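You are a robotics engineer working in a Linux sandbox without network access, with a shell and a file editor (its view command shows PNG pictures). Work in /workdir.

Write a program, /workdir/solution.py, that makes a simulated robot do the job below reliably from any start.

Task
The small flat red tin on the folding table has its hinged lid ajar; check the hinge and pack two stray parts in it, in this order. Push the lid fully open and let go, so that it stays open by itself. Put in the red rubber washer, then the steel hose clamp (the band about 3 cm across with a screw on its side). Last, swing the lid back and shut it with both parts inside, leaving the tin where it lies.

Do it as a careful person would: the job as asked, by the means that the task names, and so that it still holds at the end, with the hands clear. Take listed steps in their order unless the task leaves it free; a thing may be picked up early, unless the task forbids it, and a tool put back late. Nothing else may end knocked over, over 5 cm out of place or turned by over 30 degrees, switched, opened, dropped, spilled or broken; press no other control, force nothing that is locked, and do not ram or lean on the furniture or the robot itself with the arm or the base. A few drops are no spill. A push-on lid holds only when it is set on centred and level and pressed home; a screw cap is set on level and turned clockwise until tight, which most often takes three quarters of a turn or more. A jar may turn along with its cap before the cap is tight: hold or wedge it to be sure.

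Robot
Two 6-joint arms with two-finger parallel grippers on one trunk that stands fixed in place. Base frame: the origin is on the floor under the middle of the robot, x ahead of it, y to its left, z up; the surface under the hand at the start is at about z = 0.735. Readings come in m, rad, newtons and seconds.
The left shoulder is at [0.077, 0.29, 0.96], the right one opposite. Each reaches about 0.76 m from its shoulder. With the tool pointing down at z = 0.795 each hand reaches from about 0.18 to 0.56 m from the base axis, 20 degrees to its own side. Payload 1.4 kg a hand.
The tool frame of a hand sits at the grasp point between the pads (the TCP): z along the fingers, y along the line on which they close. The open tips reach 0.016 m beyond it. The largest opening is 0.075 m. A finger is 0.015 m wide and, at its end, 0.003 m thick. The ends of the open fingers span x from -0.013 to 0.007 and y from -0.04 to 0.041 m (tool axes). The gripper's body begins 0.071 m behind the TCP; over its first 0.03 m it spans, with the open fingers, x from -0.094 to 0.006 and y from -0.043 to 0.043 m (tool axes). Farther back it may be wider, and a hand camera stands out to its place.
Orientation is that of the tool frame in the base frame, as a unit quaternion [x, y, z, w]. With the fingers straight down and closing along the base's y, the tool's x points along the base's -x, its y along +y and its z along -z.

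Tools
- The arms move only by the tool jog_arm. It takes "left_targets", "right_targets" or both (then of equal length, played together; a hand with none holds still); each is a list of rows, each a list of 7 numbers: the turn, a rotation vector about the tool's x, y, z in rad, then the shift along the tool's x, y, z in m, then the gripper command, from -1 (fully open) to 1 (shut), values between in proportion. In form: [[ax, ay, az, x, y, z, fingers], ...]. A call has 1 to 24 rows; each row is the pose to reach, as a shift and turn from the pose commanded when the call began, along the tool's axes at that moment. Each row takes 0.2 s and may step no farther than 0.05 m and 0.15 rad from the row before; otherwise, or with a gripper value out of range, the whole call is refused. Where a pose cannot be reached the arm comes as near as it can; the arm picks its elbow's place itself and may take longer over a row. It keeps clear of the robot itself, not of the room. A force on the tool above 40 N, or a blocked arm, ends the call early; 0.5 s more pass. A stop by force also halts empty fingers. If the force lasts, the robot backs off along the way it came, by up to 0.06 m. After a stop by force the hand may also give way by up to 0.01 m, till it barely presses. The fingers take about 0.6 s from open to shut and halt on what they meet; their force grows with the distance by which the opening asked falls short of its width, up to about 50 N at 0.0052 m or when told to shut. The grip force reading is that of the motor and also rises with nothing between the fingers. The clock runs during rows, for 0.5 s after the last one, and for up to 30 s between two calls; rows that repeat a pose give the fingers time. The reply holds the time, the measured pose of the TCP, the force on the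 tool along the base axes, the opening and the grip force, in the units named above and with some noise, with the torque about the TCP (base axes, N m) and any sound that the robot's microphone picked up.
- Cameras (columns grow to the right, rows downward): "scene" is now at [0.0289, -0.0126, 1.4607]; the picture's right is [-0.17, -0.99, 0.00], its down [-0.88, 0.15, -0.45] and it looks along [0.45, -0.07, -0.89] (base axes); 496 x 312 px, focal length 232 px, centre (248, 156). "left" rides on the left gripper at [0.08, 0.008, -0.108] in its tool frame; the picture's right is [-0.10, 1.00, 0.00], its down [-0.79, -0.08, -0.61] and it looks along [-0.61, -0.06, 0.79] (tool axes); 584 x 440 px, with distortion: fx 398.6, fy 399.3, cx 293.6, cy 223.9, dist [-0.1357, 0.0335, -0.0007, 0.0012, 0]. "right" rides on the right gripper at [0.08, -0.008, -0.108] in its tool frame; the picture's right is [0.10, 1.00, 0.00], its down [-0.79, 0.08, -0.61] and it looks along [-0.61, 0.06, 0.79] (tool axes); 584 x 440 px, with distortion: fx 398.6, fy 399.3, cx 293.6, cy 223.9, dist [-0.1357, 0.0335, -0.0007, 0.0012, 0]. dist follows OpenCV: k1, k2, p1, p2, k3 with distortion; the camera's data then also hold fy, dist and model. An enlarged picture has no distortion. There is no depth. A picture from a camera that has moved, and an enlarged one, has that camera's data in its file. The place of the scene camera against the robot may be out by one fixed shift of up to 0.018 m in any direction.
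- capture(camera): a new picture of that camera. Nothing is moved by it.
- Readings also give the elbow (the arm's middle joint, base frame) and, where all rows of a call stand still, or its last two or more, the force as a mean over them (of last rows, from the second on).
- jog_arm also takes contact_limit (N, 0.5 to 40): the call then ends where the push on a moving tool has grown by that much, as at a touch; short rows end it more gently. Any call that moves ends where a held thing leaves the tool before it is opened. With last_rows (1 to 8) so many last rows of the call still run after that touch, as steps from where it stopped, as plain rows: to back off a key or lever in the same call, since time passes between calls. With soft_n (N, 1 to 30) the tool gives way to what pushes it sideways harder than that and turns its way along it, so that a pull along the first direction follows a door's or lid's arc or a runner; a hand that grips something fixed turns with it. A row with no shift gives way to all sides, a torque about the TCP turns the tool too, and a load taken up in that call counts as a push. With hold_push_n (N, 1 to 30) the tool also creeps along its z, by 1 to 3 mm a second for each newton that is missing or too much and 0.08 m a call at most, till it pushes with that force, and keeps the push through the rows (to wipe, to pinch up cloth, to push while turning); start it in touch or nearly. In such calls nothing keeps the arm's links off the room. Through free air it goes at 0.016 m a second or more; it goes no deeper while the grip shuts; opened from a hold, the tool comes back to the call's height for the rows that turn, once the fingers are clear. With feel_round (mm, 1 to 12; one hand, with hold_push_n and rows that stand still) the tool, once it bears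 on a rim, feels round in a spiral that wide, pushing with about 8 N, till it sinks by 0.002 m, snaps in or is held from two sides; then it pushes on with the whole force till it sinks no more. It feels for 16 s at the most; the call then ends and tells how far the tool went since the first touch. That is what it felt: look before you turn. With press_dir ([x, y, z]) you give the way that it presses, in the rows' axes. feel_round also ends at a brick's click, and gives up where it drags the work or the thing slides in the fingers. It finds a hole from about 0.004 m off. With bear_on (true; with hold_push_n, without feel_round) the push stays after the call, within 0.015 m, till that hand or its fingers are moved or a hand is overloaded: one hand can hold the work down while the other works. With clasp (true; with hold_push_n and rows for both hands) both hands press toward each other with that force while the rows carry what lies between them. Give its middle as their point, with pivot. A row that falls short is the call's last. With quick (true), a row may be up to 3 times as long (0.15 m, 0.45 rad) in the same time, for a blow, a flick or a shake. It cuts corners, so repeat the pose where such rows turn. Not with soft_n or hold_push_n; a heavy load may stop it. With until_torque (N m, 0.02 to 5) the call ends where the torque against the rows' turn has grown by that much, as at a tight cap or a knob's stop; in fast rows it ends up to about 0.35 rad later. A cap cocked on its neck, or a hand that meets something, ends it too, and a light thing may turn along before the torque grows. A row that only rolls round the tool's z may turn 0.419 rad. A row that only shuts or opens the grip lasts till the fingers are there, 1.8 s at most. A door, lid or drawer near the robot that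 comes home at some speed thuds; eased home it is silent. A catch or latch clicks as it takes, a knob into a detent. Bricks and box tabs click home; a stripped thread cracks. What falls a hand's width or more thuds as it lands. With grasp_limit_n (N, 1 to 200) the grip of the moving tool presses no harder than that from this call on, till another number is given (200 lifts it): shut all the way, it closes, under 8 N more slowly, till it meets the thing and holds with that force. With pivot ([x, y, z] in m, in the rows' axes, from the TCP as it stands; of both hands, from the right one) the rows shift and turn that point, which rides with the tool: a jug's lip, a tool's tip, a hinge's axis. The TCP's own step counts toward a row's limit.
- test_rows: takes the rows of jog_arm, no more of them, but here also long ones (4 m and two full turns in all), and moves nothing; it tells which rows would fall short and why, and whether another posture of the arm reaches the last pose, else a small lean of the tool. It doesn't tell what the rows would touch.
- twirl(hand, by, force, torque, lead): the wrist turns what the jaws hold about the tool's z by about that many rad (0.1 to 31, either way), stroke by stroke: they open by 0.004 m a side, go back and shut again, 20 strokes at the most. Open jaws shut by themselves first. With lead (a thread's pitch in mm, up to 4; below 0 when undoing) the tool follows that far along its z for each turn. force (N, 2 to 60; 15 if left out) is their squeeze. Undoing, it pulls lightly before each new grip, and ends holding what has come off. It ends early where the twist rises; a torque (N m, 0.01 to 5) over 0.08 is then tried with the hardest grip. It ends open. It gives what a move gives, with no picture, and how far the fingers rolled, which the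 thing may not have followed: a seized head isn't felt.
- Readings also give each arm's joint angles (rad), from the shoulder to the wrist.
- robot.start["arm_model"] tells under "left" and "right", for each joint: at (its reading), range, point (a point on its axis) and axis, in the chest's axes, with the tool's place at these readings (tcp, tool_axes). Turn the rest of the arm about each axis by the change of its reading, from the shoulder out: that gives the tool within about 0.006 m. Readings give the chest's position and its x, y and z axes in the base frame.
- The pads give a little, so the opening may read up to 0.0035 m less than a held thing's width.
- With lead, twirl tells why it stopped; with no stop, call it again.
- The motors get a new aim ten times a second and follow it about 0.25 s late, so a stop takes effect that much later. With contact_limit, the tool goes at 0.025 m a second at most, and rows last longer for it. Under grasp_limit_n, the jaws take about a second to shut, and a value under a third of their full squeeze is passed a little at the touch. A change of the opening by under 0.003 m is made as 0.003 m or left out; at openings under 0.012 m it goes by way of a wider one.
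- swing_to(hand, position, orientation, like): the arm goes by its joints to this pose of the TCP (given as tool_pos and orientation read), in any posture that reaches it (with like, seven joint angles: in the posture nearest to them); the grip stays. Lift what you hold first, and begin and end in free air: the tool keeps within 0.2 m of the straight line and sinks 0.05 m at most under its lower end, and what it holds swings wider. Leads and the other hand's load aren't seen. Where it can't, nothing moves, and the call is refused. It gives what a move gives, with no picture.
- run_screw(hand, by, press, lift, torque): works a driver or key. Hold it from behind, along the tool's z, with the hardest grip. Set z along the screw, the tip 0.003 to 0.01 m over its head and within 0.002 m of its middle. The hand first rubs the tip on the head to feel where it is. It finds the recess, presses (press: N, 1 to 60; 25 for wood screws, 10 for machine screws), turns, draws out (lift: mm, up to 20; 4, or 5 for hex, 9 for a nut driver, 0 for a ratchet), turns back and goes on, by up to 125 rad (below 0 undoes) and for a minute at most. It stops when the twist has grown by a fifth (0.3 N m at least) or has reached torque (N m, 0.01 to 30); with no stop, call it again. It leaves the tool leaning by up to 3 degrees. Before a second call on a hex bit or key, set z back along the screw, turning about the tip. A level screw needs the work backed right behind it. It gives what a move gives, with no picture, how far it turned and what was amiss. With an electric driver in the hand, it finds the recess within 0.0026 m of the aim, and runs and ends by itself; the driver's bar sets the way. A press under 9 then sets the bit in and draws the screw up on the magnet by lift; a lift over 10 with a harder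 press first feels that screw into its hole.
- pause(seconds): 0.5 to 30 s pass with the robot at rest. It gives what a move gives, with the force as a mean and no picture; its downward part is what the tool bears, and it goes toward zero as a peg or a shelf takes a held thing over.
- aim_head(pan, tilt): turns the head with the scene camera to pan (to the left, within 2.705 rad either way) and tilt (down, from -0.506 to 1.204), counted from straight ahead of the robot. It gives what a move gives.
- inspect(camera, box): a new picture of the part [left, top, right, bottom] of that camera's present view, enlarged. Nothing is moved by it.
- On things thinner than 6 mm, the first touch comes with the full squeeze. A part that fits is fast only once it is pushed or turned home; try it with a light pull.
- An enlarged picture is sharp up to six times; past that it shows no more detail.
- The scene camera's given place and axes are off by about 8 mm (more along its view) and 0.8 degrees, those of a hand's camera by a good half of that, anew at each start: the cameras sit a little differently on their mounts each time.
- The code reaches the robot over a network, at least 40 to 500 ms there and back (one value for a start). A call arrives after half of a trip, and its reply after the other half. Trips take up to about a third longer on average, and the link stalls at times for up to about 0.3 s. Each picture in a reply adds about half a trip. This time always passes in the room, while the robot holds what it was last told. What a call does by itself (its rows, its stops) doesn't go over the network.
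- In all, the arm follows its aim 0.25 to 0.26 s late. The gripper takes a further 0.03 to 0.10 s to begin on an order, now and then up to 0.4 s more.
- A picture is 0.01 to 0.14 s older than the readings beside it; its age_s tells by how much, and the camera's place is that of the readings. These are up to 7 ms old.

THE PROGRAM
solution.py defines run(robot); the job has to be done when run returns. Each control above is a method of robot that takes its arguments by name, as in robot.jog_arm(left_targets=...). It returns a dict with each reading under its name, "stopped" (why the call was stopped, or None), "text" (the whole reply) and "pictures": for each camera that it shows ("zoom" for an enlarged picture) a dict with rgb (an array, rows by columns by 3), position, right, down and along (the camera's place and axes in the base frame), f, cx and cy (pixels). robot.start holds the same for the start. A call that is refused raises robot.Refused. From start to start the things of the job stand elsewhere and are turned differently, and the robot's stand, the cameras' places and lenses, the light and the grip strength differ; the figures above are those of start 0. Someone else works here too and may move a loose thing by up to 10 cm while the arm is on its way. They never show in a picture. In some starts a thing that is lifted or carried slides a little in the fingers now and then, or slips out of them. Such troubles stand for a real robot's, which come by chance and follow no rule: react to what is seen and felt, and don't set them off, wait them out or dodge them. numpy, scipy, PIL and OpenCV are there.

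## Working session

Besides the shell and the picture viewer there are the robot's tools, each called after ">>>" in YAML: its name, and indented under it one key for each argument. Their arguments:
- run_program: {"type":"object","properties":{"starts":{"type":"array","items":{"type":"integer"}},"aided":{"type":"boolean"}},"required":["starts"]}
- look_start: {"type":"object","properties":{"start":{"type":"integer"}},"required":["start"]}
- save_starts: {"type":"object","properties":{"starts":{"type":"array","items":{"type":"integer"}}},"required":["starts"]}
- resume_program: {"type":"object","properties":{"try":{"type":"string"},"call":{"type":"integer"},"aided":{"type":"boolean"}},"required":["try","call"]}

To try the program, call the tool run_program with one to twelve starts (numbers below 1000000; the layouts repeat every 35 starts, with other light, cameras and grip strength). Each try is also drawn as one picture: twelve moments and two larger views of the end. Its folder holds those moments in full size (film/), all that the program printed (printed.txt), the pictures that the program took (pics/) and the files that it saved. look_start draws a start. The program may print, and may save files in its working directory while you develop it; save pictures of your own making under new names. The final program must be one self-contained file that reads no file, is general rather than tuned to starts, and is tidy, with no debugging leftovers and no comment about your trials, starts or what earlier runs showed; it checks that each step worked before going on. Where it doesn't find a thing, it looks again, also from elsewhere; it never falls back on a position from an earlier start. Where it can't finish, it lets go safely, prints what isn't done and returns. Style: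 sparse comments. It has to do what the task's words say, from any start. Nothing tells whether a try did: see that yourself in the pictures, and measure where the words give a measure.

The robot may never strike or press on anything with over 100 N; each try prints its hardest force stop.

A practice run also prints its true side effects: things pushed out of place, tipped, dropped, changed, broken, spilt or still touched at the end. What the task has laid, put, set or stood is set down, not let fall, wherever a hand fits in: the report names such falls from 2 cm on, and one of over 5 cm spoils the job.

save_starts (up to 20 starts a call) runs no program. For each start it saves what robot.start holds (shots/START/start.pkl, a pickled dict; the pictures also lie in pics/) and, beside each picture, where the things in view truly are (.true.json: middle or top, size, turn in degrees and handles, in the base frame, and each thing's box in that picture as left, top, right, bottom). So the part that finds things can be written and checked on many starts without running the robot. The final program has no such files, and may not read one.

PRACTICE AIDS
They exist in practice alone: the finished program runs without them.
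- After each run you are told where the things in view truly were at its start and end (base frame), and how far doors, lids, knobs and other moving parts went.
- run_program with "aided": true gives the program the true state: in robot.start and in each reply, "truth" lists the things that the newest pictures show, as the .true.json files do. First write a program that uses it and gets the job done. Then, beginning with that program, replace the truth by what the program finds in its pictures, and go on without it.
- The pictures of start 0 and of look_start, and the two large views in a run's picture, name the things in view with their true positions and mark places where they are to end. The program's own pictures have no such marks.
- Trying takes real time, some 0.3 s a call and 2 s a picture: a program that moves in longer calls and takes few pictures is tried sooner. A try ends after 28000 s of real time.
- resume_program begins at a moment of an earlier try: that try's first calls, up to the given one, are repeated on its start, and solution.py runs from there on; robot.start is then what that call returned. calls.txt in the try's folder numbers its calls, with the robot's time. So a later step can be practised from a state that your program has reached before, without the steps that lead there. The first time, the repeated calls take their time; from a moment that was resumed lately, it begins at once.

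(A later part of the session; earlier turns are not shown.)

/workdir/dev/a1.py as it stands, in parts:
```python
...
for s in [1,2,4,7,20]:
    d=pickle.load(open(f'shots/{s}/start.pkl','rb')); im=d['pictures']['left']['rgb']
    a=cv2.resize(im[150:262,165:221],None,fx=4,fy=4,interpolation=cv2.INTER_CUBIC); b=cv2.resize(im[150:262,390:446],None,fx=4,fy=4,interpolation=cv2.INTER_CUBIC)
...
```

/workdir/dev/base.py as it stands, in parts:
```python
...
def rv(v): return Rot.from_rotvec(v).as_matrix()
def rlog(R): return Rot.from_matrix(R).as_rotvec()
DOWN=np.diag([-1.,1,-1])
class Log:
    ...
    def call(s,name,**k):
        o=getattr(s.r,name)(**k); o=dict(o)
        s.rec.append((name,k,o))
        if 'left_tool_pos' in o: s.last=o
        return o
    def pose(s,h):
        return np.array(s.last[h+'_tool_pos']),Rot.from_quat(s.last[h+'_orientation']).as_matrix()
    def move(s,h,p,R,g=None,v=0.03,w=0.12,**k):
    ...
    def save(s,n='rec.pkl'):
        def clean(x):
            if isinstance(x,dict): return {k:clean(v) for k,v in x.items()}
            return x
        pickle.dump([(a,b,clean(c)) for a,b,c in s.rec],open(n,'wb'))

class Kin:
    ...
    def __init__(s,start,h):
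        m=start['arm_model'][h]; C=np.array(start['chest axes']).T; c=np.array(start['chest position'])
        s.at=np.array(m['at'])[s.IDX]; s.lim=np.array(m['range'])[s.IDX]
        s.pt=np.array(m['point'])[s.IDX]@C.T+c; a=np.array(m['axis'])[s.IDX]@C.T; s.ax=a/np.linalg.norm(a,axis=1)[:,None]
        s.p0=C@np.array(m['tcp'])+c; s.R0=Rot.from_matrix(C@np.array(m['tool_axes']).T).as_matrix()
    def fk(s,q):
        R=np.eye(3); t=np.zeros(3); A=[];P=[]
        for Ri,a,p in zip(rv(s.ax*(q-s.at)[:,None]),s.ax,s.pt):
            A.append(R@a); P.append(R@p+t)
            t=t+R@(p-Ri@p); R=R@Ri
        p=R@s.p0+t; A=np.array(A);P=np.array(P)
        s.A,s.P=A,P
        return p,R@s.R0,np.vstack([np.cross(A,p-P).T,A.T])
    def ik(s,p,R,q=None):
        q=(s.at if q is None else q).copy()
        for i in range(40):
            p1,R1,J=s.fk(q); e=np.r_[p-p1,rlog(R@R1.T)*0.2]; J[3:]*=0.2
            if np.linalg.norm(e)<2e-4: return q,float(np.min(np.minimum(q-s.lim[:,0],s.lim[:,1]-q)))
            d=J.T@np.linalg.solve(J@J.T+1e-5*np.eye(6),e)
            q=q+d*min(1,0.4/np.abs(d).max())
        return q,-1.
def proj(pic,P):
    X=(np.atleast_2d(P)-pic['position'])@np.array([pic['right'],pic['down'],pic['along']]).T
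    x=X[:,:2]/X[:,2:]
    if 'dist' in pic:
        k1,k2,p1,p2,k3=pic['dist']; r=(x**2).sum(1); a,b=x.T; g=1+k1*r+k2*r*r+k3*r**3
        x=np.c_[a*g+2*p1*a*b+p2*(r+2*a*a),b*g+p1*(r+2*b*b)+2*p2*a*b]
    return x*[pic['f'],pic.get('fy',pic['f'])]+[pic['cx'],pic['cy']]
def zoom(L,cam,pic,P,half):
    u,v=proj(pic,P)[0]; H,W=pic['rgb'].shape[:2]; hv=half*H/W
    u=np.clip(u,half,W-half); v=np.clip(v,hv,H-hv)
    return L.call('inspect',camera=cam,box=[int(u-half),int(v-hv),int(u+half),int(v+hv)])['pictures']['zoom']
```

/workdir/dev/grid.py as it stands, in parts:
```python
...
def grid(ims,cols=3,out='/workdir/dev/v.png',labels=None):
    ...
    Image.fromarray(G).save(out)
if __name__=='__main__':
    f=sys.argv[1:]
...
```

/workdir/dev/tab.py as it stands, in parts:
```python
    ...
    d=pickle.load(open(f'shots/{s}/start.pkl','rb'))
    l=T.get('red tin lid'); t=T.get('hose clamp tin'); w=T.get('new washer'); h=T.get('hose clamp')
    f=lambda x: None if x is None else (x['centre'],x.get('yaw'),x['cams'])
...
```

View /workdir/dev/v.png

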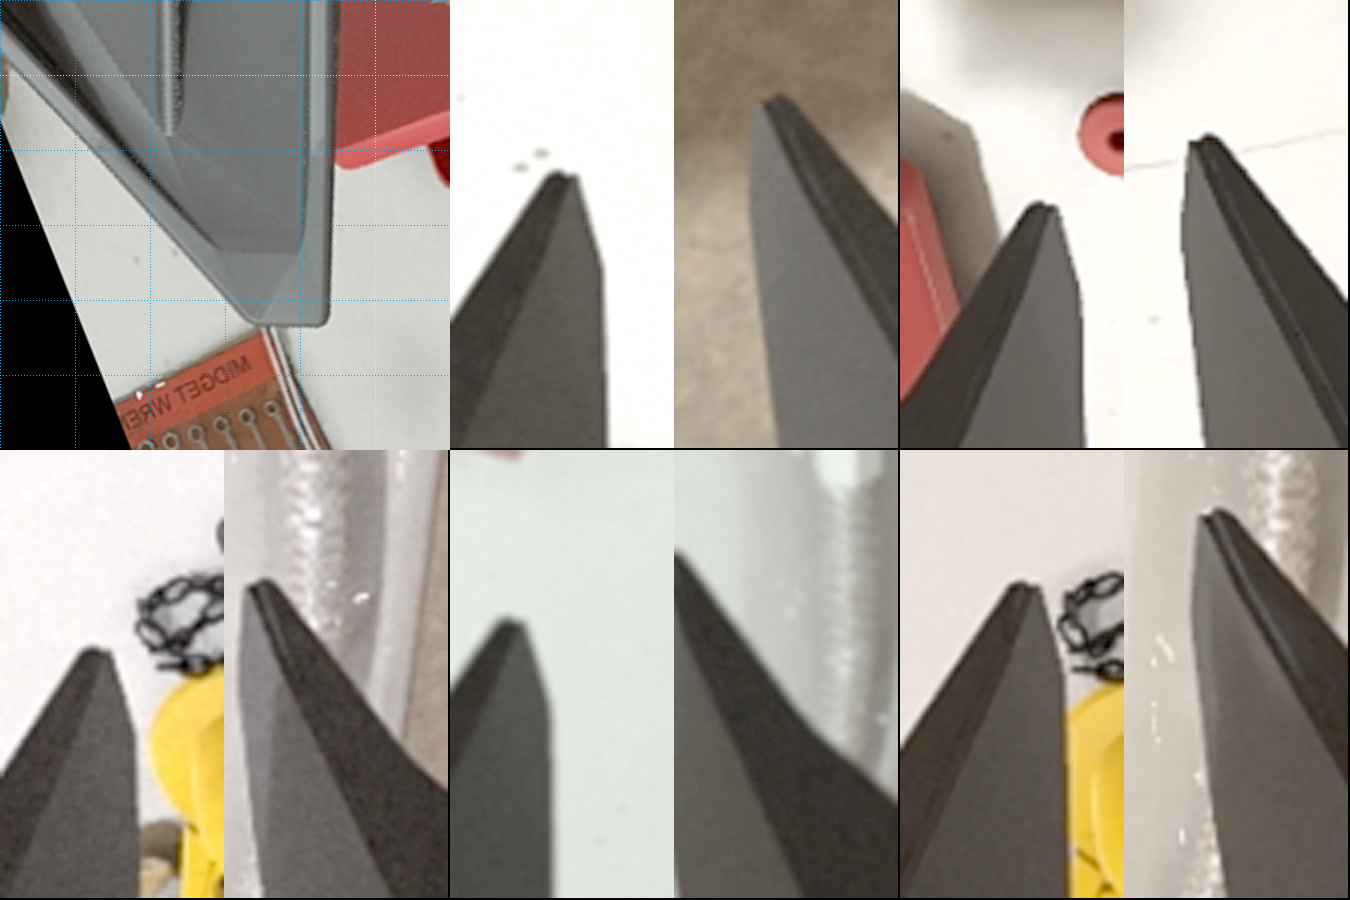

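```bash
cd /workdir; cat > dev/tinfit.py <<'E'
import sys; sys.path.insert(0,'/workdir/dev')
from base import *; from grid import grid
from scipy.optimize import least_squares
from scipy.ndimage import map_coordinates
TZ=0.735
def ring(a,b,r,z):
    t=np.linspace(0,np.pi/2,5); out=[]
    for k,(sx,sy) in enumerate([(1,1),(-1,1),(-1,-1),(1,-1)]):
        u=t+k*np.pi/2; out.append(np.c_[sx*(a-r)+r*np.cos(u),sy*(b-r)+r*np.sin(u),np.full(5,z)])
    return np.vstack(out)
# a,b,r,h,bottom fillet, lid a,b,r,z0,z1,fillet
S0=np.array([.06,.036,.007,.018,.001,.061,.037,.008,.016,.025,.002,.037,.019])
def verts(S,x,y,yaw,ang):
    a,b,r,h,f,la,lb,lr,z0,z1,lf,hy,hz=S
    B=np.vstack([ring(a-f,b-f,r-f,0),ring(a,b,r,f),ring(a,b,r,h)])
    Ld=np.vstack([ring(la,lb,lr,z0),ring(la,lb,lr,z1-lf),ring(la-.3*lf,lb-.3*lf,lr-.3*lf,z1-.3*lf),ring(la-lf,lb-lf,lr-lf,z1)])
    H=np.array([0,hy,hz]); Ld=(Ld-H)@rv([-ang,0,0]).T+H
    return np.vstack([B,Ld])@rv([0,0,yaw]).T+[x,y,TZ]
def outline(pic,V,step=5):
    uv=proj(pic,V).astype(np.float32); hulls=[cv2.convexHull(uv[a:b],returnPoints=False)[:,0]+a for a,b in [(0,60),(60,len(V))]]
    I=[];W=[];N=[]
    for h,o in [hulls,hulls[::-1]]:
        h2=np.roll(h,-1); d=uv[h2]-uv[h]; ln=np.linalg.norm(d,axis=1); cum=np.r_[0,np.cumsum(ln)]
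        s=np.arange(0,cum[-1],step); k=np.searchsorted(cum,s,side='right')-1; w=(s-cum[k])/ln[k]
        p=uv[h[k]]+d[k]*w[:,None]; n=np.c_[d[k,1],-d[k,0]]/ln[k,None]
        keep=np.array([cv2.pointPolygonTest(uv[o],(float(a),float(b)),True)<-1.5 for a,b in p])
        I.append(np.c_[h[k],h2[k]][keep]);W.append(w[keep]);N.append(n[keep])
    return np.vstack(I),np.concatenate(W),np.vstack(N)
def pts(V,I,W): return V[I[:,0]]*(1-W[:,None])+V[I[:,1]]*W[:,None]
def red(rgb):
    f=rgb.astype(np.float32); return (f[...,0]-f[...,1])/(f[...,0]+f[...,1]+12)
def edges(pic,p,n,rng):
    t=np.arange(-rng-4,rng+4.01,0.5); P=p[:,None]+n[:,None]*t[None,:,None]
    im=pic['rgb'].astype(np.float32)
    c=cv2.remap(cv2.GaussianBlur(im,(0,0),0.7),P[...,0].astype(np.float32),P[...,1].astype(np.float32),cv2.INTER_LINEAR,borderValue=(0,0,0))
    r=red(c); k=6
    g=np.linalg.norm(c[:,k+1:-k+1]-c[:,k-1:-k-1],axis=2)
    cin,cout=r[:,:-2*k],r[:,2*k:]
    ok=(cin>0.22)&(cout<0.17)&(c[:,2*k:].max(2)>45)
    sc=g*ok; j=np.clip(sc.argmax(1),1,sc.shape[1]-2); i=np.arange(len(p))
    a,b,d=g[i,j-1],g[i,j],g[i,j+1]; good=(sc[i,j]>4)&(b>=a)&(b>=d)
    off=t[k:-k][j]+0.25*(a-d)/(a-2*b+d-1e-6)
    return p+n*off[:,None],good
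def moved(pic,x):
    R=rv(x[:3]); q=dict(pic); q['position']=pic['position']+x[3:6]
    M=Rot.from_matrix(np.c_[pic['right'],pic['down'],pic['along']]).as_matrix()
    for k,v in zip(['right','down','along'],(R@M).T): q[k]=v
    return q
def truth(o):
    T={t['name']:t for t in o['truth']}; l=T['red tin lid']; t=T['hose clamp tin']
    return [t['centre'][0],t['centre'][1],np.arctan2(-l['axis'][1],-l['axis'][0]),np.radians(l['now'])],T
def coarse(pic,V):
    m=(red(cv2.GaussianBlur(pic['rgb'],(0,0),1))>0.25).astype(np.float32)
    uv=proj(pic,V); M=np.zeros(m.shape,np.float32)
    for a,b in [(0,60),(60,len(V))]: cv2.fillConvexPoly(M,cv2.convexHull(uv[a:b].astype(np.int32)),1)
    P=70; sc=cv2.matchTemplate(np.pad(m-0.3,P),M,cv2.TM_CCORR); j=np.unravel_index(sc.argmax(),sc.shape)
    du,dv=j[1]-P,j[0]-P
    return np.r_[(pic['right']*dv-pic['down']*du)/pic['f'],0,0,0]
def fitview(pic,V,sr=0.1,sp=0.02):
    x=coarse(pic,V)
    for rng in [14,10,6,4,3,3]:
        q=moved(pic,x); I,W,N=outline(q,V); X=pts(V,I,W); e,g=edges(q,proj(q,X),N,rng)
        f=lambda x: np.r_[((proj(moved(pic,x),X[g])-e[g])*N[g]).sum(1),x[:3]/sr,x[3:]/sp]
        r=least_squares(f,x,loss='cauchy',f_scale=max(rng/4,0.7),x_scale=[1,1,1,.2,.2,.2]); x=r.x
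    return x,(I[g],W[g],N[g],e[g]),r.fun[:-6]
def draw(pic,V,e=None):
    im=pic['rgb'].copy(); I,W,N=outline(pic,V,3)
    for u,v in proj(pic,pts(V,I,W)): cv2.circle(im,(int(round(u)),int(round(v))),0,(0,255,0))
    return im
E
cat > dev/a2.py <<'E'
from tinfit import *
rec=pickle.load(open('runs/004_start1/rec.pkl','rb'))
tp,T=truth(rec[0][2]); print(tp)
pics=[o['pictures']['left'] for n,k,o in rec if n=='capture' and k['camera']=='left']
rec=pickle.load(open('runs/005_start1/rec.pkl','rb'))
pics+=[[o['pictures']['zoom'] for n,k,o in rec if n=='inspect'][0]]
V=verts(S0,*tp); ims=[]
for p in pics:
    x,ob,r=fitview(p,V); print(np.round(np.degrees(x[:3]),1),np.round(x[3:]*1e3,1),len(r),np.round(np.median(np.abs(r)),2)); ims.append(draw(moved(p,x),V))
grid(ims[:3:2]+ims[3:4]+ims[5:])
E
python3 dev/a2.py
```

```text
[0.355, 0.047, np.float64(0.11065722117389565), np.float64(0.7801621756414654)]
[ 4.9  1.1 -0.9] [5.2 6.2 3. ] 98 0.22
[ 4.6  0.6 -1.9] [1.4 2.7 5.4] 93 0.2
[ 4.   3.1 -2.6] [15.6  3.8  6.9] 117 0.24
[ 5.8  1.  -1.7] [10.2  1.6  4.2] 121 0.11
[ 6.2  0.3 -1.5] [9.4 1.2 8. ] 72 0.08
[ 4.4  2.2 -1.6] [10.   2.5 -1.3] 105 0.29
[ 5.1  1.6 -0.8] [7.3 5.1 1.6] 110 0.27
[-0.3 -0.5 -0.5] [-41.9  15.1  30. ] 79 0.31
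```

View /workdir/dev/v.png

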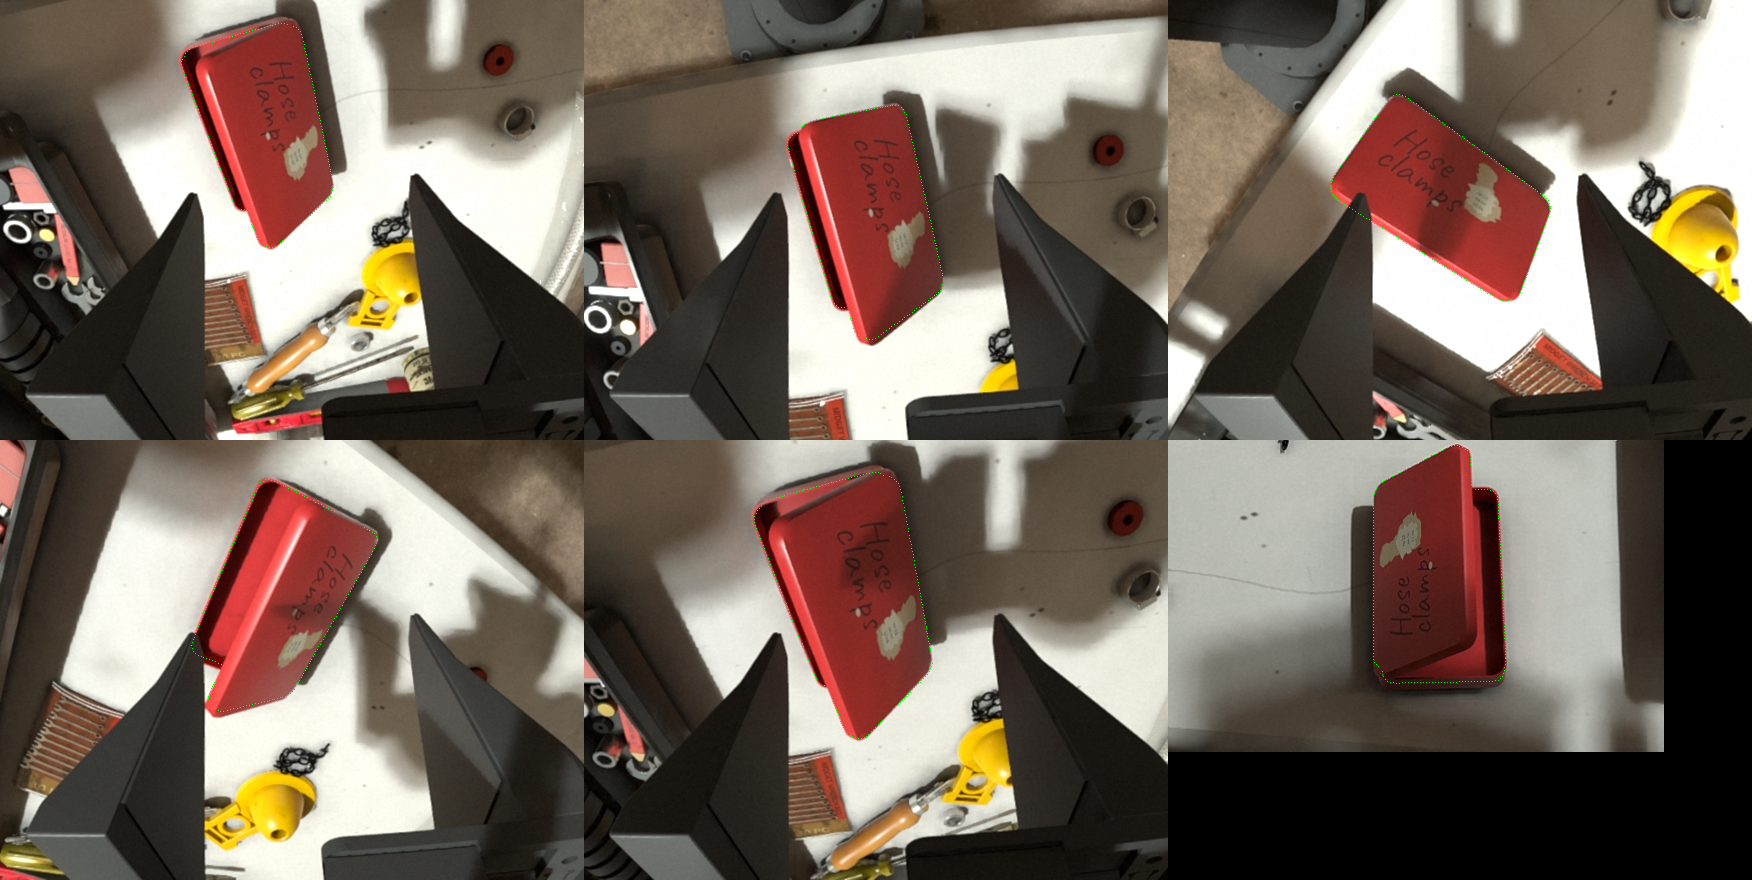

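```bash
cd /workdir; cat > dev/a3.py <<'E'
from tinfit import *
# xa, xb, zt, thick, k_out, slant
F0=np.array([0.005,-0.005,0.014,0.0028,0.33,0.9])
def fmodel(F,w):
    xa,xb,zt,th,k,sl=F; segs=[]
    for s in (-1,1):
        y=s*w/2
        segs+=[([xa,y+s*(th+k*0.002),zt-0.002],[xa,y+s*(th+k*0.024),zt-0.024],14,[0,s,0]),
               ([xa,y+s*0.0006,zt],[xa,y+s*(th-0.0006),zt],3,[0,0,1]),
               ([xa-0.002,y,zt],[xb+0.001,y,zt],6,[0,0,1]),
               ([xb-sl*0.001,y,zt-0.001],[xb-sl*0.016,y,zt-0.016],12,[-1,0,0])]
    P=np.vstack([np.linspace(a,b,n) for a,b,n,o in segs]); D=np.vstack([np.tile(np.subtract(b,a),(n,1)) for a,b,n,o in segs]); O=np.vstack([np.tile(o,(n,1)) for a,b,n,o in segs])
    return P,D/np.linalg.norm(D,axis=1)[:,None],O
def toolcam(pic,p,R):
    q=dict(pic); q['position']=R.T@(pic['position']-p)
    for k in ['right','down','along']: q[k]=R.T@pic[k]
    return q
def nomcam(pic,h):
    q=dict(pic); s=1 if h=='left' else -1
    q['position']=np.array([0.08,0.008*s,-0.1077]); q['along']=np.array([-0.609,-0.0597*s,0.791]); q['right']=np.array([-0.0975*s,0.9952,0]); q['down']=np.cross(q['along'],q['right']); return q
def fit_f(q,F,w):
    P,D,O=fmodel(F,w); uv=proj(q,P); d=proj(q,P+D*1e-3)-uv; n=np.c_[d[:,1],-d[:,0]]; n/=np.linalg.norm(n,axis=1)[:,None]
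    n*=np.sign(((proj(q,P+O*1e-3)-uv)*n).sum(1))[:,None]
    g=cv2.GaussianBlur(np.log(q['rgb'].astype(np.float32).mean(2)+15),(0,0),0.8)
    samp=lambda im,U: map_coordinates(im,[U[...,1],U[...,0]],order=1,mode='nearest')
    sh=np.stack(np.meshgrid(np.arange(-28,29.),np.arange(-28,29.)),-1).reshape(-1,1,2)
    U=uv+sh; sc=np.clip(samp(g,U+2*n)-samp(g,U-2*n),-0.3,0.6); half=len(P)//2
    s=np.vstack([np.repeat(sh[sc[:,a:b].sum(1).argmax()],half,0) for a,b in [(0,half),(half,2*half)]])
    t=np.arange(-3,3.01,0.25); U=(uv+s)[:,None]+n[:,None]*t[None,:,None]
    g=cv2.GaussianBlur(q['rgb'].astype(np.float32).mean(2),(0,0),0.7)
    gr=samp(g,U+0.6*n[:,None])-samp(g,U-0.6*n[:,None]); j=gr.argmax(1); ok=(gr.max(1)>8)&(j>0)&(j<len(t)-1)
    e=uv+s+n*t[j][:,None]
    return e,n,ok
if __name__=='__main__':
    data=[]
    for s in range(35):
        d=pickle.load(open(f'shots/{s}/start.pkl','rb'))
        for h in ['left','right']:
            q=nomcam(d['pictures'][h],h); data.append((s,h,q))
    F=F0.copy()
    for it in range(3):
        good=[]
        for s,h,q in data:
            e,n,ok=fit_f(q,F,0.0749); P=fmodel(F,0.0749)[0]
            r=least_squares(lambda x:((proj(q,P[ok]-x)-e[ok])*n[ok]).sum(1),np.zeros(3),loss='cauchy',f_scale=0.7,x_scale=1e-3)
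            inl=(np.abs(r.fun)<1).sum()
            if inl>(45 if it==0 else 58): good.append((q,e,n,ok,r.x,h,s))
        def f(x):
            P=fmodel(x[:6],0.0749)[0]; T=x[6:].reshape(-1,3)
            return np.concatenate([((proj(q,P[ok]-t)-e[ok])*n[ok]).sum(1) for (q,e,n,ok,*_),t in zip(good,T)]+[T.mean(0)[[0,2]]*1e5])
        r=least_squares(f,np.r_[F,np.ravel([g[4] for g in good])],loss='soft_l1',f_scale=0.5,x_scale=np.r_[[1e-3]*4,.1,.1,[1e-3]*3*len(good)],max_nfev=15)
        F=r.x[:6]; T=r.x[6:].reshape(-1,3); print(len(good),np.round(F,5),np.median(np.abs(r.fun)),T.std(0),T.mean(0),np.abs(T).max(0))
    print([(g[5][0],g[6]) for g in good])
    ims=[]
    for g,t in list(zip(good,T))[:6]:
        q=g[0]; im=cv2.resize(q['rgb'][150:270,150:450],None,fx=2,fy=2,interpolation=cv2.INTER_CUBIC)
        for u,v in (proj(q,fmodel(F,0.0749)[0]-t)-150+.5)*2-.5: cv2.circle(im,(int(round(u)),int(round(v))),1,(255,0,0))
        ims.append(im)
    grid(ims)
E
python3 dev/a3.py
```

```text
1 [ 0.00949 -0.00384  0.01645  0.00377  0.35433  0.80548] 1.3963482581456397 [0. 0. 0.] [-2.37633370e-05  1.84869259e-03 -9.12864800e-06] [2.37633370e-05 1.84869259e-03 9.12864800e-06]/workdir/dev/a3.py:50: RuntimeWarning: Mean of empty slice.
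  return np.concatenate([((proj(q,P[ok]-t)-e[ok])*n[ok]).sum(1) for (q,e,n,ok,*_),t in zip(good,T)]+[T.mean(0)[[0,2]]*1e5])
numpy/_core/_methods.py:136: RuntimeWarning: invalid value encountered in divide
  ret = um.true_divide(
Traceback (most recent call last):
  File "/workdir/dev/a3.py", line 51, in <module>
    r=least_squares(f,np.r_[F,np.ravel([g[4] for g in good])],loss='soft_l1',f_scale=0.5,x_scale=np.r_[[1e-3]*4,.1,.1,[1e-3]*3*len(good)],max_nfev=15)
ValueError: Residuals are not finite in the initial point.
```

View /workdir/dev/v.png

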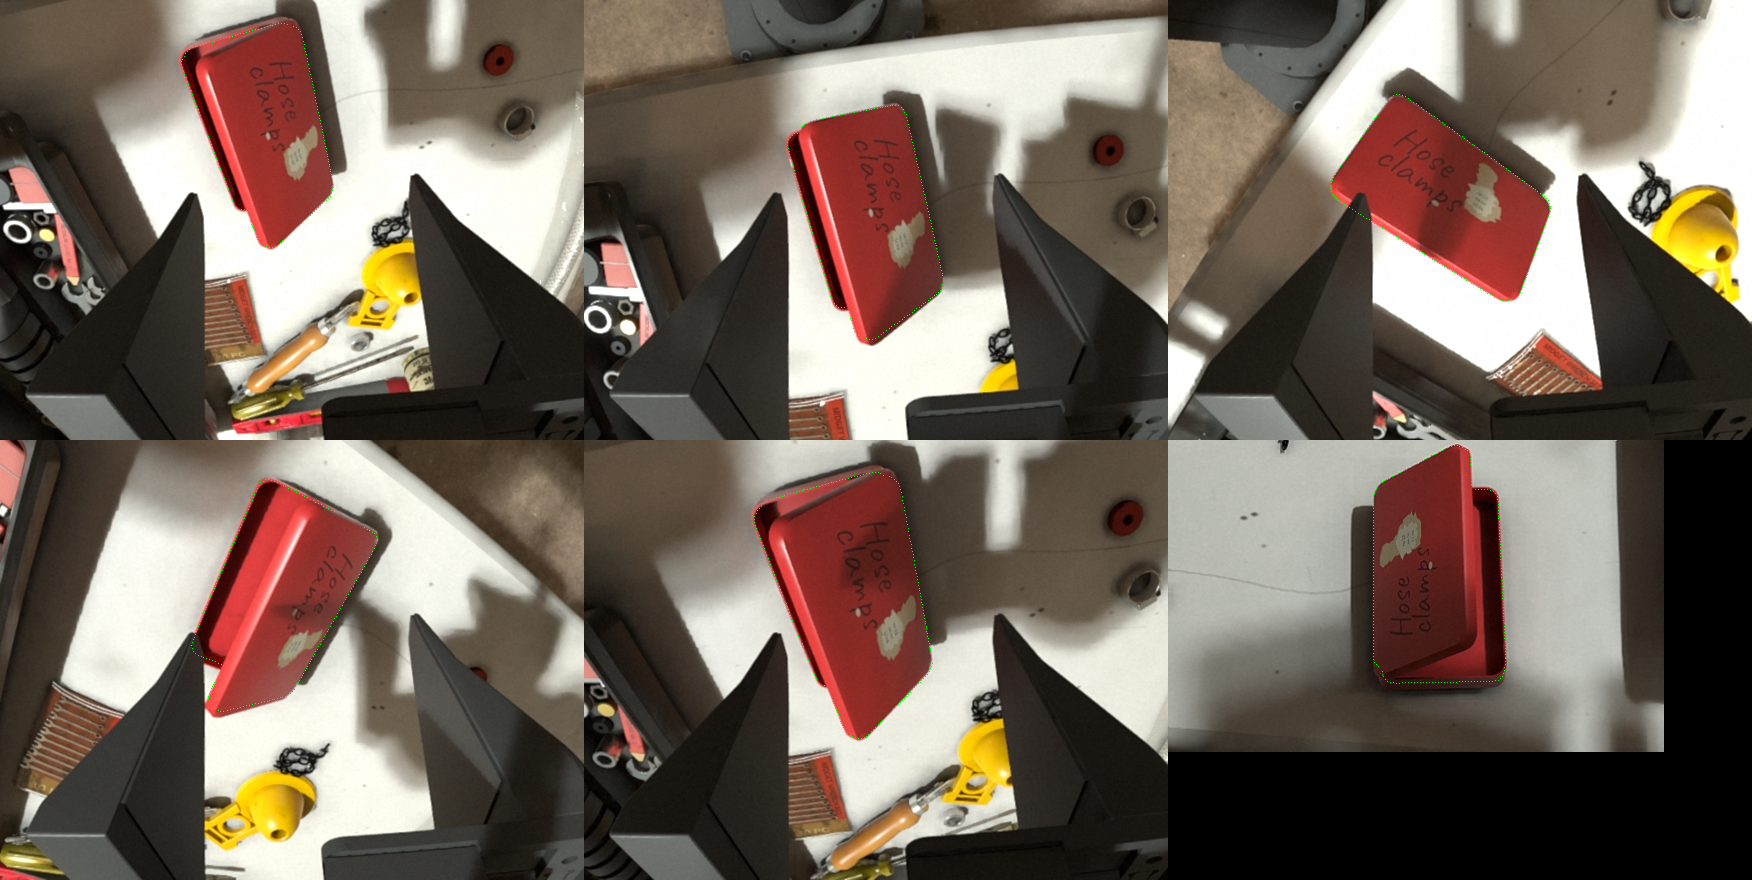

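```bash
cd /workdir; cat > dev/a4.py <<'E'
from a3 import *
def ray(pic,uv):
    uv=np.atleast_2d(uv).astype(float); K=np.array([[pic['f'],0,pic['cx']],[0,pic.get('fy',pic['f']),pic['cy']],[0,0,1]])
    x=cv2.undistortPoints(uv[:,None],K,np.array(pic.get('dist',np.zeros(5)),float))[:,0]
    return np.c_[x,np.ones(len(x))]@np.array([pic['right'],pic['down'],pic['along']])
if __name__=='__main__':
  tips=[]
  for s in range(35):
    d=pickle.load(open(f'shots/{s}/start.pkl','rb'))
    for h in ['left','right']:
        q=nomcam(d['pictures'][h],h); g=q['rgb'].astype(float).mean(2); o=[]
        for sg in (-1,1):
            u,v=proj(q,[0.005,sg*0.039,0.013])[0].astype(int)
            w=g[v-25:v+45,u-30:u+30]; m=(w<75).astype(np.uint8)
            n,lab=cv2.connectedComponents(m); k=np.bincount(lab[-1][lab[-1]>0]).argmax(); m=lab==k
            top=np.argmax(m.any(1))
            if top>3 and m[:top+8].sum()<90: o.append((u-30+np.nonzero(m[top:top+2])[1].mean(),v-25+top-0.5))
        if len(o)==2:
            r=ray(q,o); k=0.078/(r[1,1]-r[0,1]*r[1,2]/r[0,2]); P=q['position']+k*r[1]; P0=q['position']+k*r[0]*r[1,2]/r[0,2]
            tips.append((P+P0)/2); print(s,h,np.round((P+P0)/2*1e3,1),np.round((P-P0)*1e3,1))
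  print(np.mean(tips,0),np.std(tips,0))
  rec=pickle.load(open('runs/004_start1/rec.pkl','rb'))
  pics=[o['pictures']['left'] for n,k,o in rec if n=='capture' and k['camera']=='left']
  g=np.max([p['rgb'].mean(2) for p in pics],0); q=nomcam(pics[0],'left')
  for sg,(u0,u1) in [(-1,(60,260)),(1,(380,560))]:
    for v in range(172,300,4):
        m=np.nonzero(g[v,u0:u1]<110)[0]
        if len(m):
            a,b=(m[0]+u0-.5,m[-1]+u0+.5)[::sg]
            r=ray(q,[[a,v],[b,v]]); I=q['position']+r[0]*(sg*0.0375-q['position'][1])/r[0,1]; O=q['position']+r[1]*(0.005-q['position'][0])/r[1,0]
            if v<250 or v%12==0: print(sg,v,a,b,np.round(I*1e3,1),np.round(O*1e3,1))
E
python3 dev/a4.py
```

```text
4 left [ 1.5 -0.1 14.1] [ 0.2 78.   0. ]
5 left [ 6.1  4.4 16.1] [-0.4 78.  -0. ]
7 left [ 3.3 -3.7 16.3] [-0.3 78.   0. ]
10 left [ 4.6 -1.2 20.3] [-0.3 78.   0. ]
13 left [ 6.7 -0.2 15.2] [ 0.3 78.   0. ]
14 left [ 4.6 -0.2 20.1] [-1.2 78.   0. ]
15 left [ 4.3 -1.3 15.9] [-0.4 78.   0. ]
20 left [ 8.3  4.2 14.2] [-0.2 78.  -0. ]
28 left [10.4 -0.7 13.8] [ 0. 78. -0.]
31 left [ 7.9  5.6 15.7] [ 0.3 78.   0. ]
[0.00578872 0.00068464 0.01615847] [0.00250558 0.00285721 0.00216955]
-1 172 80.5 77.5 [ 46.3 -37.5 -42. ] [  5. -95.  39.]
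-1 180 259.5 74.5 [-91.2 -37.5 178.3] [  5.  -93.1  31.9]
-1 184 259.5 256.5 [-92.9 -37.5 174.7] [  5.  -12.9  15. ]
-1 188 259.5 255.5 [-94.5 -37.5 171.1] [  5.  -13.   12.3]
-1 192 259.5 255.5 [-96.2 -37.5 167.6] [  5.  -12.8   9.7]
-1 196 259.5 186.5 [-97.8 -37.5 164.1] [  5.  -38.2  11. ]
-1 200 259.5 184.5 [-99.4 -37.5 160.6] [  5.  -38.4   8.5]
-1 204 199.5 181.5 [ -4.9 -37.5  20. ] [  5.  -39.    6.1]
-1 208 200.5 178.5 [ -6.7 -37.5  19.8] [  5.  -39.5   3.8]
-1 212 201.5 176.5 [ -8.5 -37.5  19.6] [  5.  -39.7   1.4]
-1 216 202.5 173.5 [-10.4 -37.5  19.4] [  5.  -40.2  -0.8]
-1 220 202.5 170.5 [-11.4 -37.5  18.1] [  5.  -40.7  -3. ]
-1 224 202.5 168.5 [-12.4 -37.5  16.8] [  5.  -40.9  -5.1]
-1 228 202.5 165.5 [-13.4 -37.5  15.5] [  5.  -41.4  -7.2]
-1 232 202.5 162.5 [-14.4 -37.5  14.2] [  5.  -41.9  -9.2]
-1 236 203.5 160.5 [-16.2 -37.5  14. ] [  5.  -42.  -11.2]
-1 240 203.5 157.5 [-17.2 -37.5  12.7] [  5.  -42.5 -13.1]
-1 244 203.5 154.5 [-18.2 -37.5  11.4] [  5.  -42.9 -15. ]
-1 248 203.5 150.5 [-19.2 -37.5  10.1] [  5.  -43.7 -16.8]
-1 252 203.5 146.5 [-20.1 -37.5   8.8] [  5.  -44.5 -18.6]
-1 264 203.5 135.5 [-22.9 -37.5   4.9] [  5.  -46.5 -23.8]
-1 276 203.5 122.5 [-25.7 -37.5   1.1] [  5.  -49.  -28.6]
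-1 288 203.5 75.5 [-28.4 -37.5  -2.7] [  5.  -62.4 -32.5]
1 176 410.5 419.5 [14.7 37.5 -3.6] [ 5.  45.  11.5]
1 180 410.5 423.5 [13.5 37.5 -4. ] [ 5.  45.7  8.7]
1 184 409.5 426.5 [11.6 37.5 -3.2] [ 5.  46.   6.1]
1 188 409.5 430.5 [10.4 37.5 -3.6] [ 5.  46.7  3.5]
1 192 409.5 433.5 [ 9.2 37.5 -4. ] [ 5. 47.  1.]
1 196 408.5 436.5 [ 7.2 37.5 -3.3] [ 5.  47.3 -1.4]
1 200 408.5 440.5 [ 5.9 37.5 -3.7] [ 5.  47.9 -3.8]
1 204 408.5 443.5 [ 4.7 37.5 -4.1] [ 5.  48.2 -6. ]
1 208 409.5 447.5 [ 4.2 37.5 -5.7] [ 5.  48.8 -8.3]
1 212 409.5 450.5 [ 2.9 37.5 -6.1] [  5.   49.1 -10.4]
1 216 410.5 453.5 [ 2.5 37.5 -7.7] [  5.   49.4 -12.5]
1 220 410.5 457.5 [ 1.2 37.5 -8.1] [  5.   50.  -14.6]
1 224 411.5 462.5 [ 0.8 37.5 -9.6] [  5.   50.8 -16.7]
1 228 411.5 467.5 [ -0.4  37.5 -10.1] [  5.   51.6 -18.7]
1 232 412.5 472.5 [ -0.8  37.5 -11.6] [  5.   52.4 -20.6]
1 236 412.5 477.5 [ -2.1  37.5 -12. ] [  5.   53.2 -22.6]
1 240 413.5 482.5 [ -2.5  37.5 -13.5] [  5.   54.  -24.4]
1 244 413.5 488.5 [ -3.7  37.5 -14. ] [  5.   55.  -26.3]
1 248 414.5 493.5 [ -4.1  37.5 -15.5] [  5.   55.8 -28.1]
1 252 414.5 498.5 [ -5.3  37.5 -16. ] [  5.   56.5 -29.8]
1 264 416.5 513.5 [ -7.2  37.5 -19.4] [  5.   58.6 -34.8]
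1 276 418.5 528.5 [ -9.1  37.5 -22.8] [  5.   60.6 -39.5]
1 288 420.5 543.5 [-10.8  37.5 -26.1] [  5.   62.5 -43.9]
```

```bash
cd /workdir; sed -i 's/^F0=.*/F0=np.array([0.006,-0.004,0.016,0.0028,0.19,0.75])/; s/if inl>(45 if it==0 else 58)/if inl>(45 if it==0 else 55)/' dev/a3.py; python3 dev/a3.py
```

```text
46 [ 0.00627 -0.00437  0.01542  0.00282  0.17549  0.88766] 0.1879197074168389 [0.00385609 0.00237422 0.00424232] [-1.02958525e-14  7.34287395e-05  4.97844896e-15] [0.01008179 0.00546351 0.00928964]
35 [ 0.00677 -0.00411  0.01582  0.0028   0.17538  0.88304] 0.19619089414286534 [0.00397406 0.00250661 0.00432107] [-1.84343172e-13  1.05654696e-04  5.94873853e-15] [0.00960807 0.00546746 0.00963062]
36 [ 0.00687 -0.0041   0.01552  0.00281  0.17475  0.87604] 0.1989373955601068 [0.00408514 0.00248028 0.00433183] [-8.84810960e-13  1.39826418e-04 -5.13067355e-07] [0.00954728 0.0054611  0.00931903]
[('l', 0), ('l', 1), ('r', 1), ('l', 2), ('r', 2), ('l', 3), ('l', 4), ('r', 4), ('l', 5), ('l', 6), ('l', 7), ('l', 8), ('l', 9), ('l', 10), ('l', 11), ('l', 12), ('l', 13), ('l', 14), ('l', 15), ('l', 16), ('l', 17), ('l', 18), ('l', 19), ('l', 20), ('l', 21), ('l', 22), ('l', 23), ('l', 24), ('l', 25), ('l', 26), ('l', 27), ('l', 28), ('l', 29), ('l', 30), ('l', 31), ('l', 33)]
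```

```bash
cd /workdir; mk() { cat dev/base.py; sed -n '3,$p' dev/tinfit.py; sed -n '2,/^if __name__/p' dev/a3.py | grep -v __name__; }; mk > dev/lib0.py; cat >> dev/lib0.py <<'E'
F0=np.array([0.0065,-0.0042,0.0157,0.0028,0.175,0.88])
def mount(pics,h):
    q=nomcam(pics[0],h); q['rgb']=np.max([p['rgb'] for p in pics],0)
    e,n,ok=fit_f(q,F0,0.0749); P=fmodel(F0,0.0749)[0]
    r=least_squares(lambda x:((proj(q,P[ok]-x)-e[ok])*n[ok]).sum(1),np.zeros(3),loss='cauchy',f_scale=0.7,x_scale=1e-3)
    q['position']=q['position']+r.x
    return q['position'],Rot.from_matrix(np.c_[q['right'],q['down'],q['along']]).as_matrix(),(np.abs(r.fun)<1).sum()
def toolpose(pic,m):
    R=np.c_[pic['right'],pic['down'],pic['along']]@m[1].T
    return pic['position']-R@m[0],R
E
cat dev/lib0.py > solution.py; cat >> solution.py <<'E'
def go(L,h,p,R,n=3,**k):
    for i in range(n):
        L.move(h,p,R,**k)
        if np.linalg.norm(L.pose(h)[0]-p)<0.0015: break
def run(robot):
    L=Log(robot); tp,T=truth(robot.start); V=verts(S0,*tp); rng=np.random.default_rng(0)
    K={h:Kin(robot.start,h) for h in ['left','right']}
    park={h:K[h].fk(np.array([-0.15,0,1.65,1.4,1.57,0]))[:2] for h in K}
    c=np.array([tp[0],tp[1],0.76])
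    def scene():
        pic=L.call('capture',camera='scene')['pictures']['scene']
        zoom(L,'scene',pic,c+[0,0,0.01],55*pic['f']/230)
    def views(h,n):
        out=[]
        while len(out)<n:
            yaw=rng.uniform(-1.6,1.6); R=rv([rng.normal()*.2,rng.normal()*.2,0])@rv([0,0,yaw])@DOWN
            a=R@np.array([-0.52,0,0.85]); p=c-a*rng.uniform(0.22,0.3)-R@[0.08,0,-0.108]
            if p[2]<0.865 or K[h].ik(p,R)[1]<0.1: continue
            out.append((yaw,p,R))
        pics=[]
        for yaw,p,R in sorted(out,key=lambda x:x[0]):
            L.move(h,p,R); pics.append(L.call('capture',camera=h)['pictures'][h])
        return pics
    try:
        for h in K: L.move(h,*park[h])
        L.call('aim_head',pan=0.1,tilt=1.05); scene()
        m={}
        for h in K:
            m[h]=mount(views(h,7),h); print('mount',h,m[h][0],m[h][2]); L.move(h,*park[h])
        Rt=rv([0,0,tp[2]]); H=np.array([tp[0],tp[1],TZ])+Rt@[0,0.037,0.019]; S=-Rt[:,1]; Z=np.array([0,0,1.])
        best=None
        for h in K:
            for k in (0,np.pi):
                R=rv([0,0,tp[2]+k])@DOWN
                sc=min(K[h].ik(H+S*s+Z*z,R)[1] for s,z in [(0.08,0.04),(-0.05,0.06),(0.06,0.11)])
                if best is None or sc>best[0]: best=(sc,h,R)
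        sc,h,R=best; print('BEST',sc,h)
        go(L,h,H+S*0.04+Z*0.12+R[:,0]*0.04,R)
        pic=L.call('capture',camera=h)['pictures'][h]
        x,ob,r=fitview(pic,V); pt,Rtr=toolpose(moved(pic,x),m[h]); pr,Rr=L.pose(h)
        Re=Rtr@Rr.T; print('err',np.degrees(rlog(Re)),pt-pr)
        R2=Re.T@R; go(L,h,H+S*0.04+Z*0.12+R[:,0]*0.04,R2)
        pic=L.call('capture',camera=h)['pictures'][h]
        x,ob,r=fitview(pic,V); pt,Rtr=toolpose(moved(pic,x),m[h]); pr,Rr=L.pose(h); e=pt-pr; print('err',np.degrees(rlog(Rtr@Rr.T)),e)
        def tip(s,z): return H+S*s+Z*(z+0.016)-e
        def rep(o):
            t,T=truth(o); print('   tin',np.round(t[:2],4),np.round(np.degrees(t[2:]),1),T['hose clamp tin']['tilt'])
        go(L,h,tip(0.075,0.1),R2,g=1); go(L,h,tip(0.078,0.015),R2)
        for a in [35,45,55,65,75,90,105,115,125,130,134]:
            d=np.interp(a,[45,90,130],[0.025,0.014,0.012]); a=np.radians(a)
            L.move(h,tip(0.074*np.cos(a)+0.003*np.sin(a)+0.0028+0.175*d,0.074*np.sin(a)-0.003*np.cos(a)-d),R2,v=0.004)
            rep(L.call('capture',camera=h))
        go(L,h,tip(-0.01,0.11),R2,n=1,g=1); rep(L.call('capture',camera=h))
        L.move(h,tip(0,0.14),R2,g=-1)
        views(h,5); L.move(h,*park[h]); scene()
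        go(L,h,tip(-0.07,0.12),R2,g=1); go(L,h,tip(-0.072,0.025),R2)
        for a in [140,130,120,110,100,90,75,60,45,30,15,5,0,-3]:
            d=np.interp(a,[90,130],[0.014,0.024]); r=np.radians(a)
            if a>=90: s,z=0.073*np.cos(r)-0.006*np.sin(r)-0.0028-0.175*d*(a>90),0.073*np.sin(r)+0.006*np.cos(r)-d
            else: s,z=0.059*np.cos(r)-0.006*np.sin(r)-0.0028,0.059*np.sin(r)+0.006*np.cos(r)
            L.move(h,tip(s,z),R2,v=0.004)
            rep(L.call('capture',camera=h))
        for i in range(2):
            o=L.move(h,L.pose(h)[0]-Z*0.004,R2,v=0.002); print(o['text'][-200:]); rep(L.call('capture',camera=h))
        L.move(h,tip(0.04,0.12),R2,g=-1)
        views(h,3); L.move(h,*park[h]); scene()
    finally:
        L.save()
E
```

```text
(no output)
```

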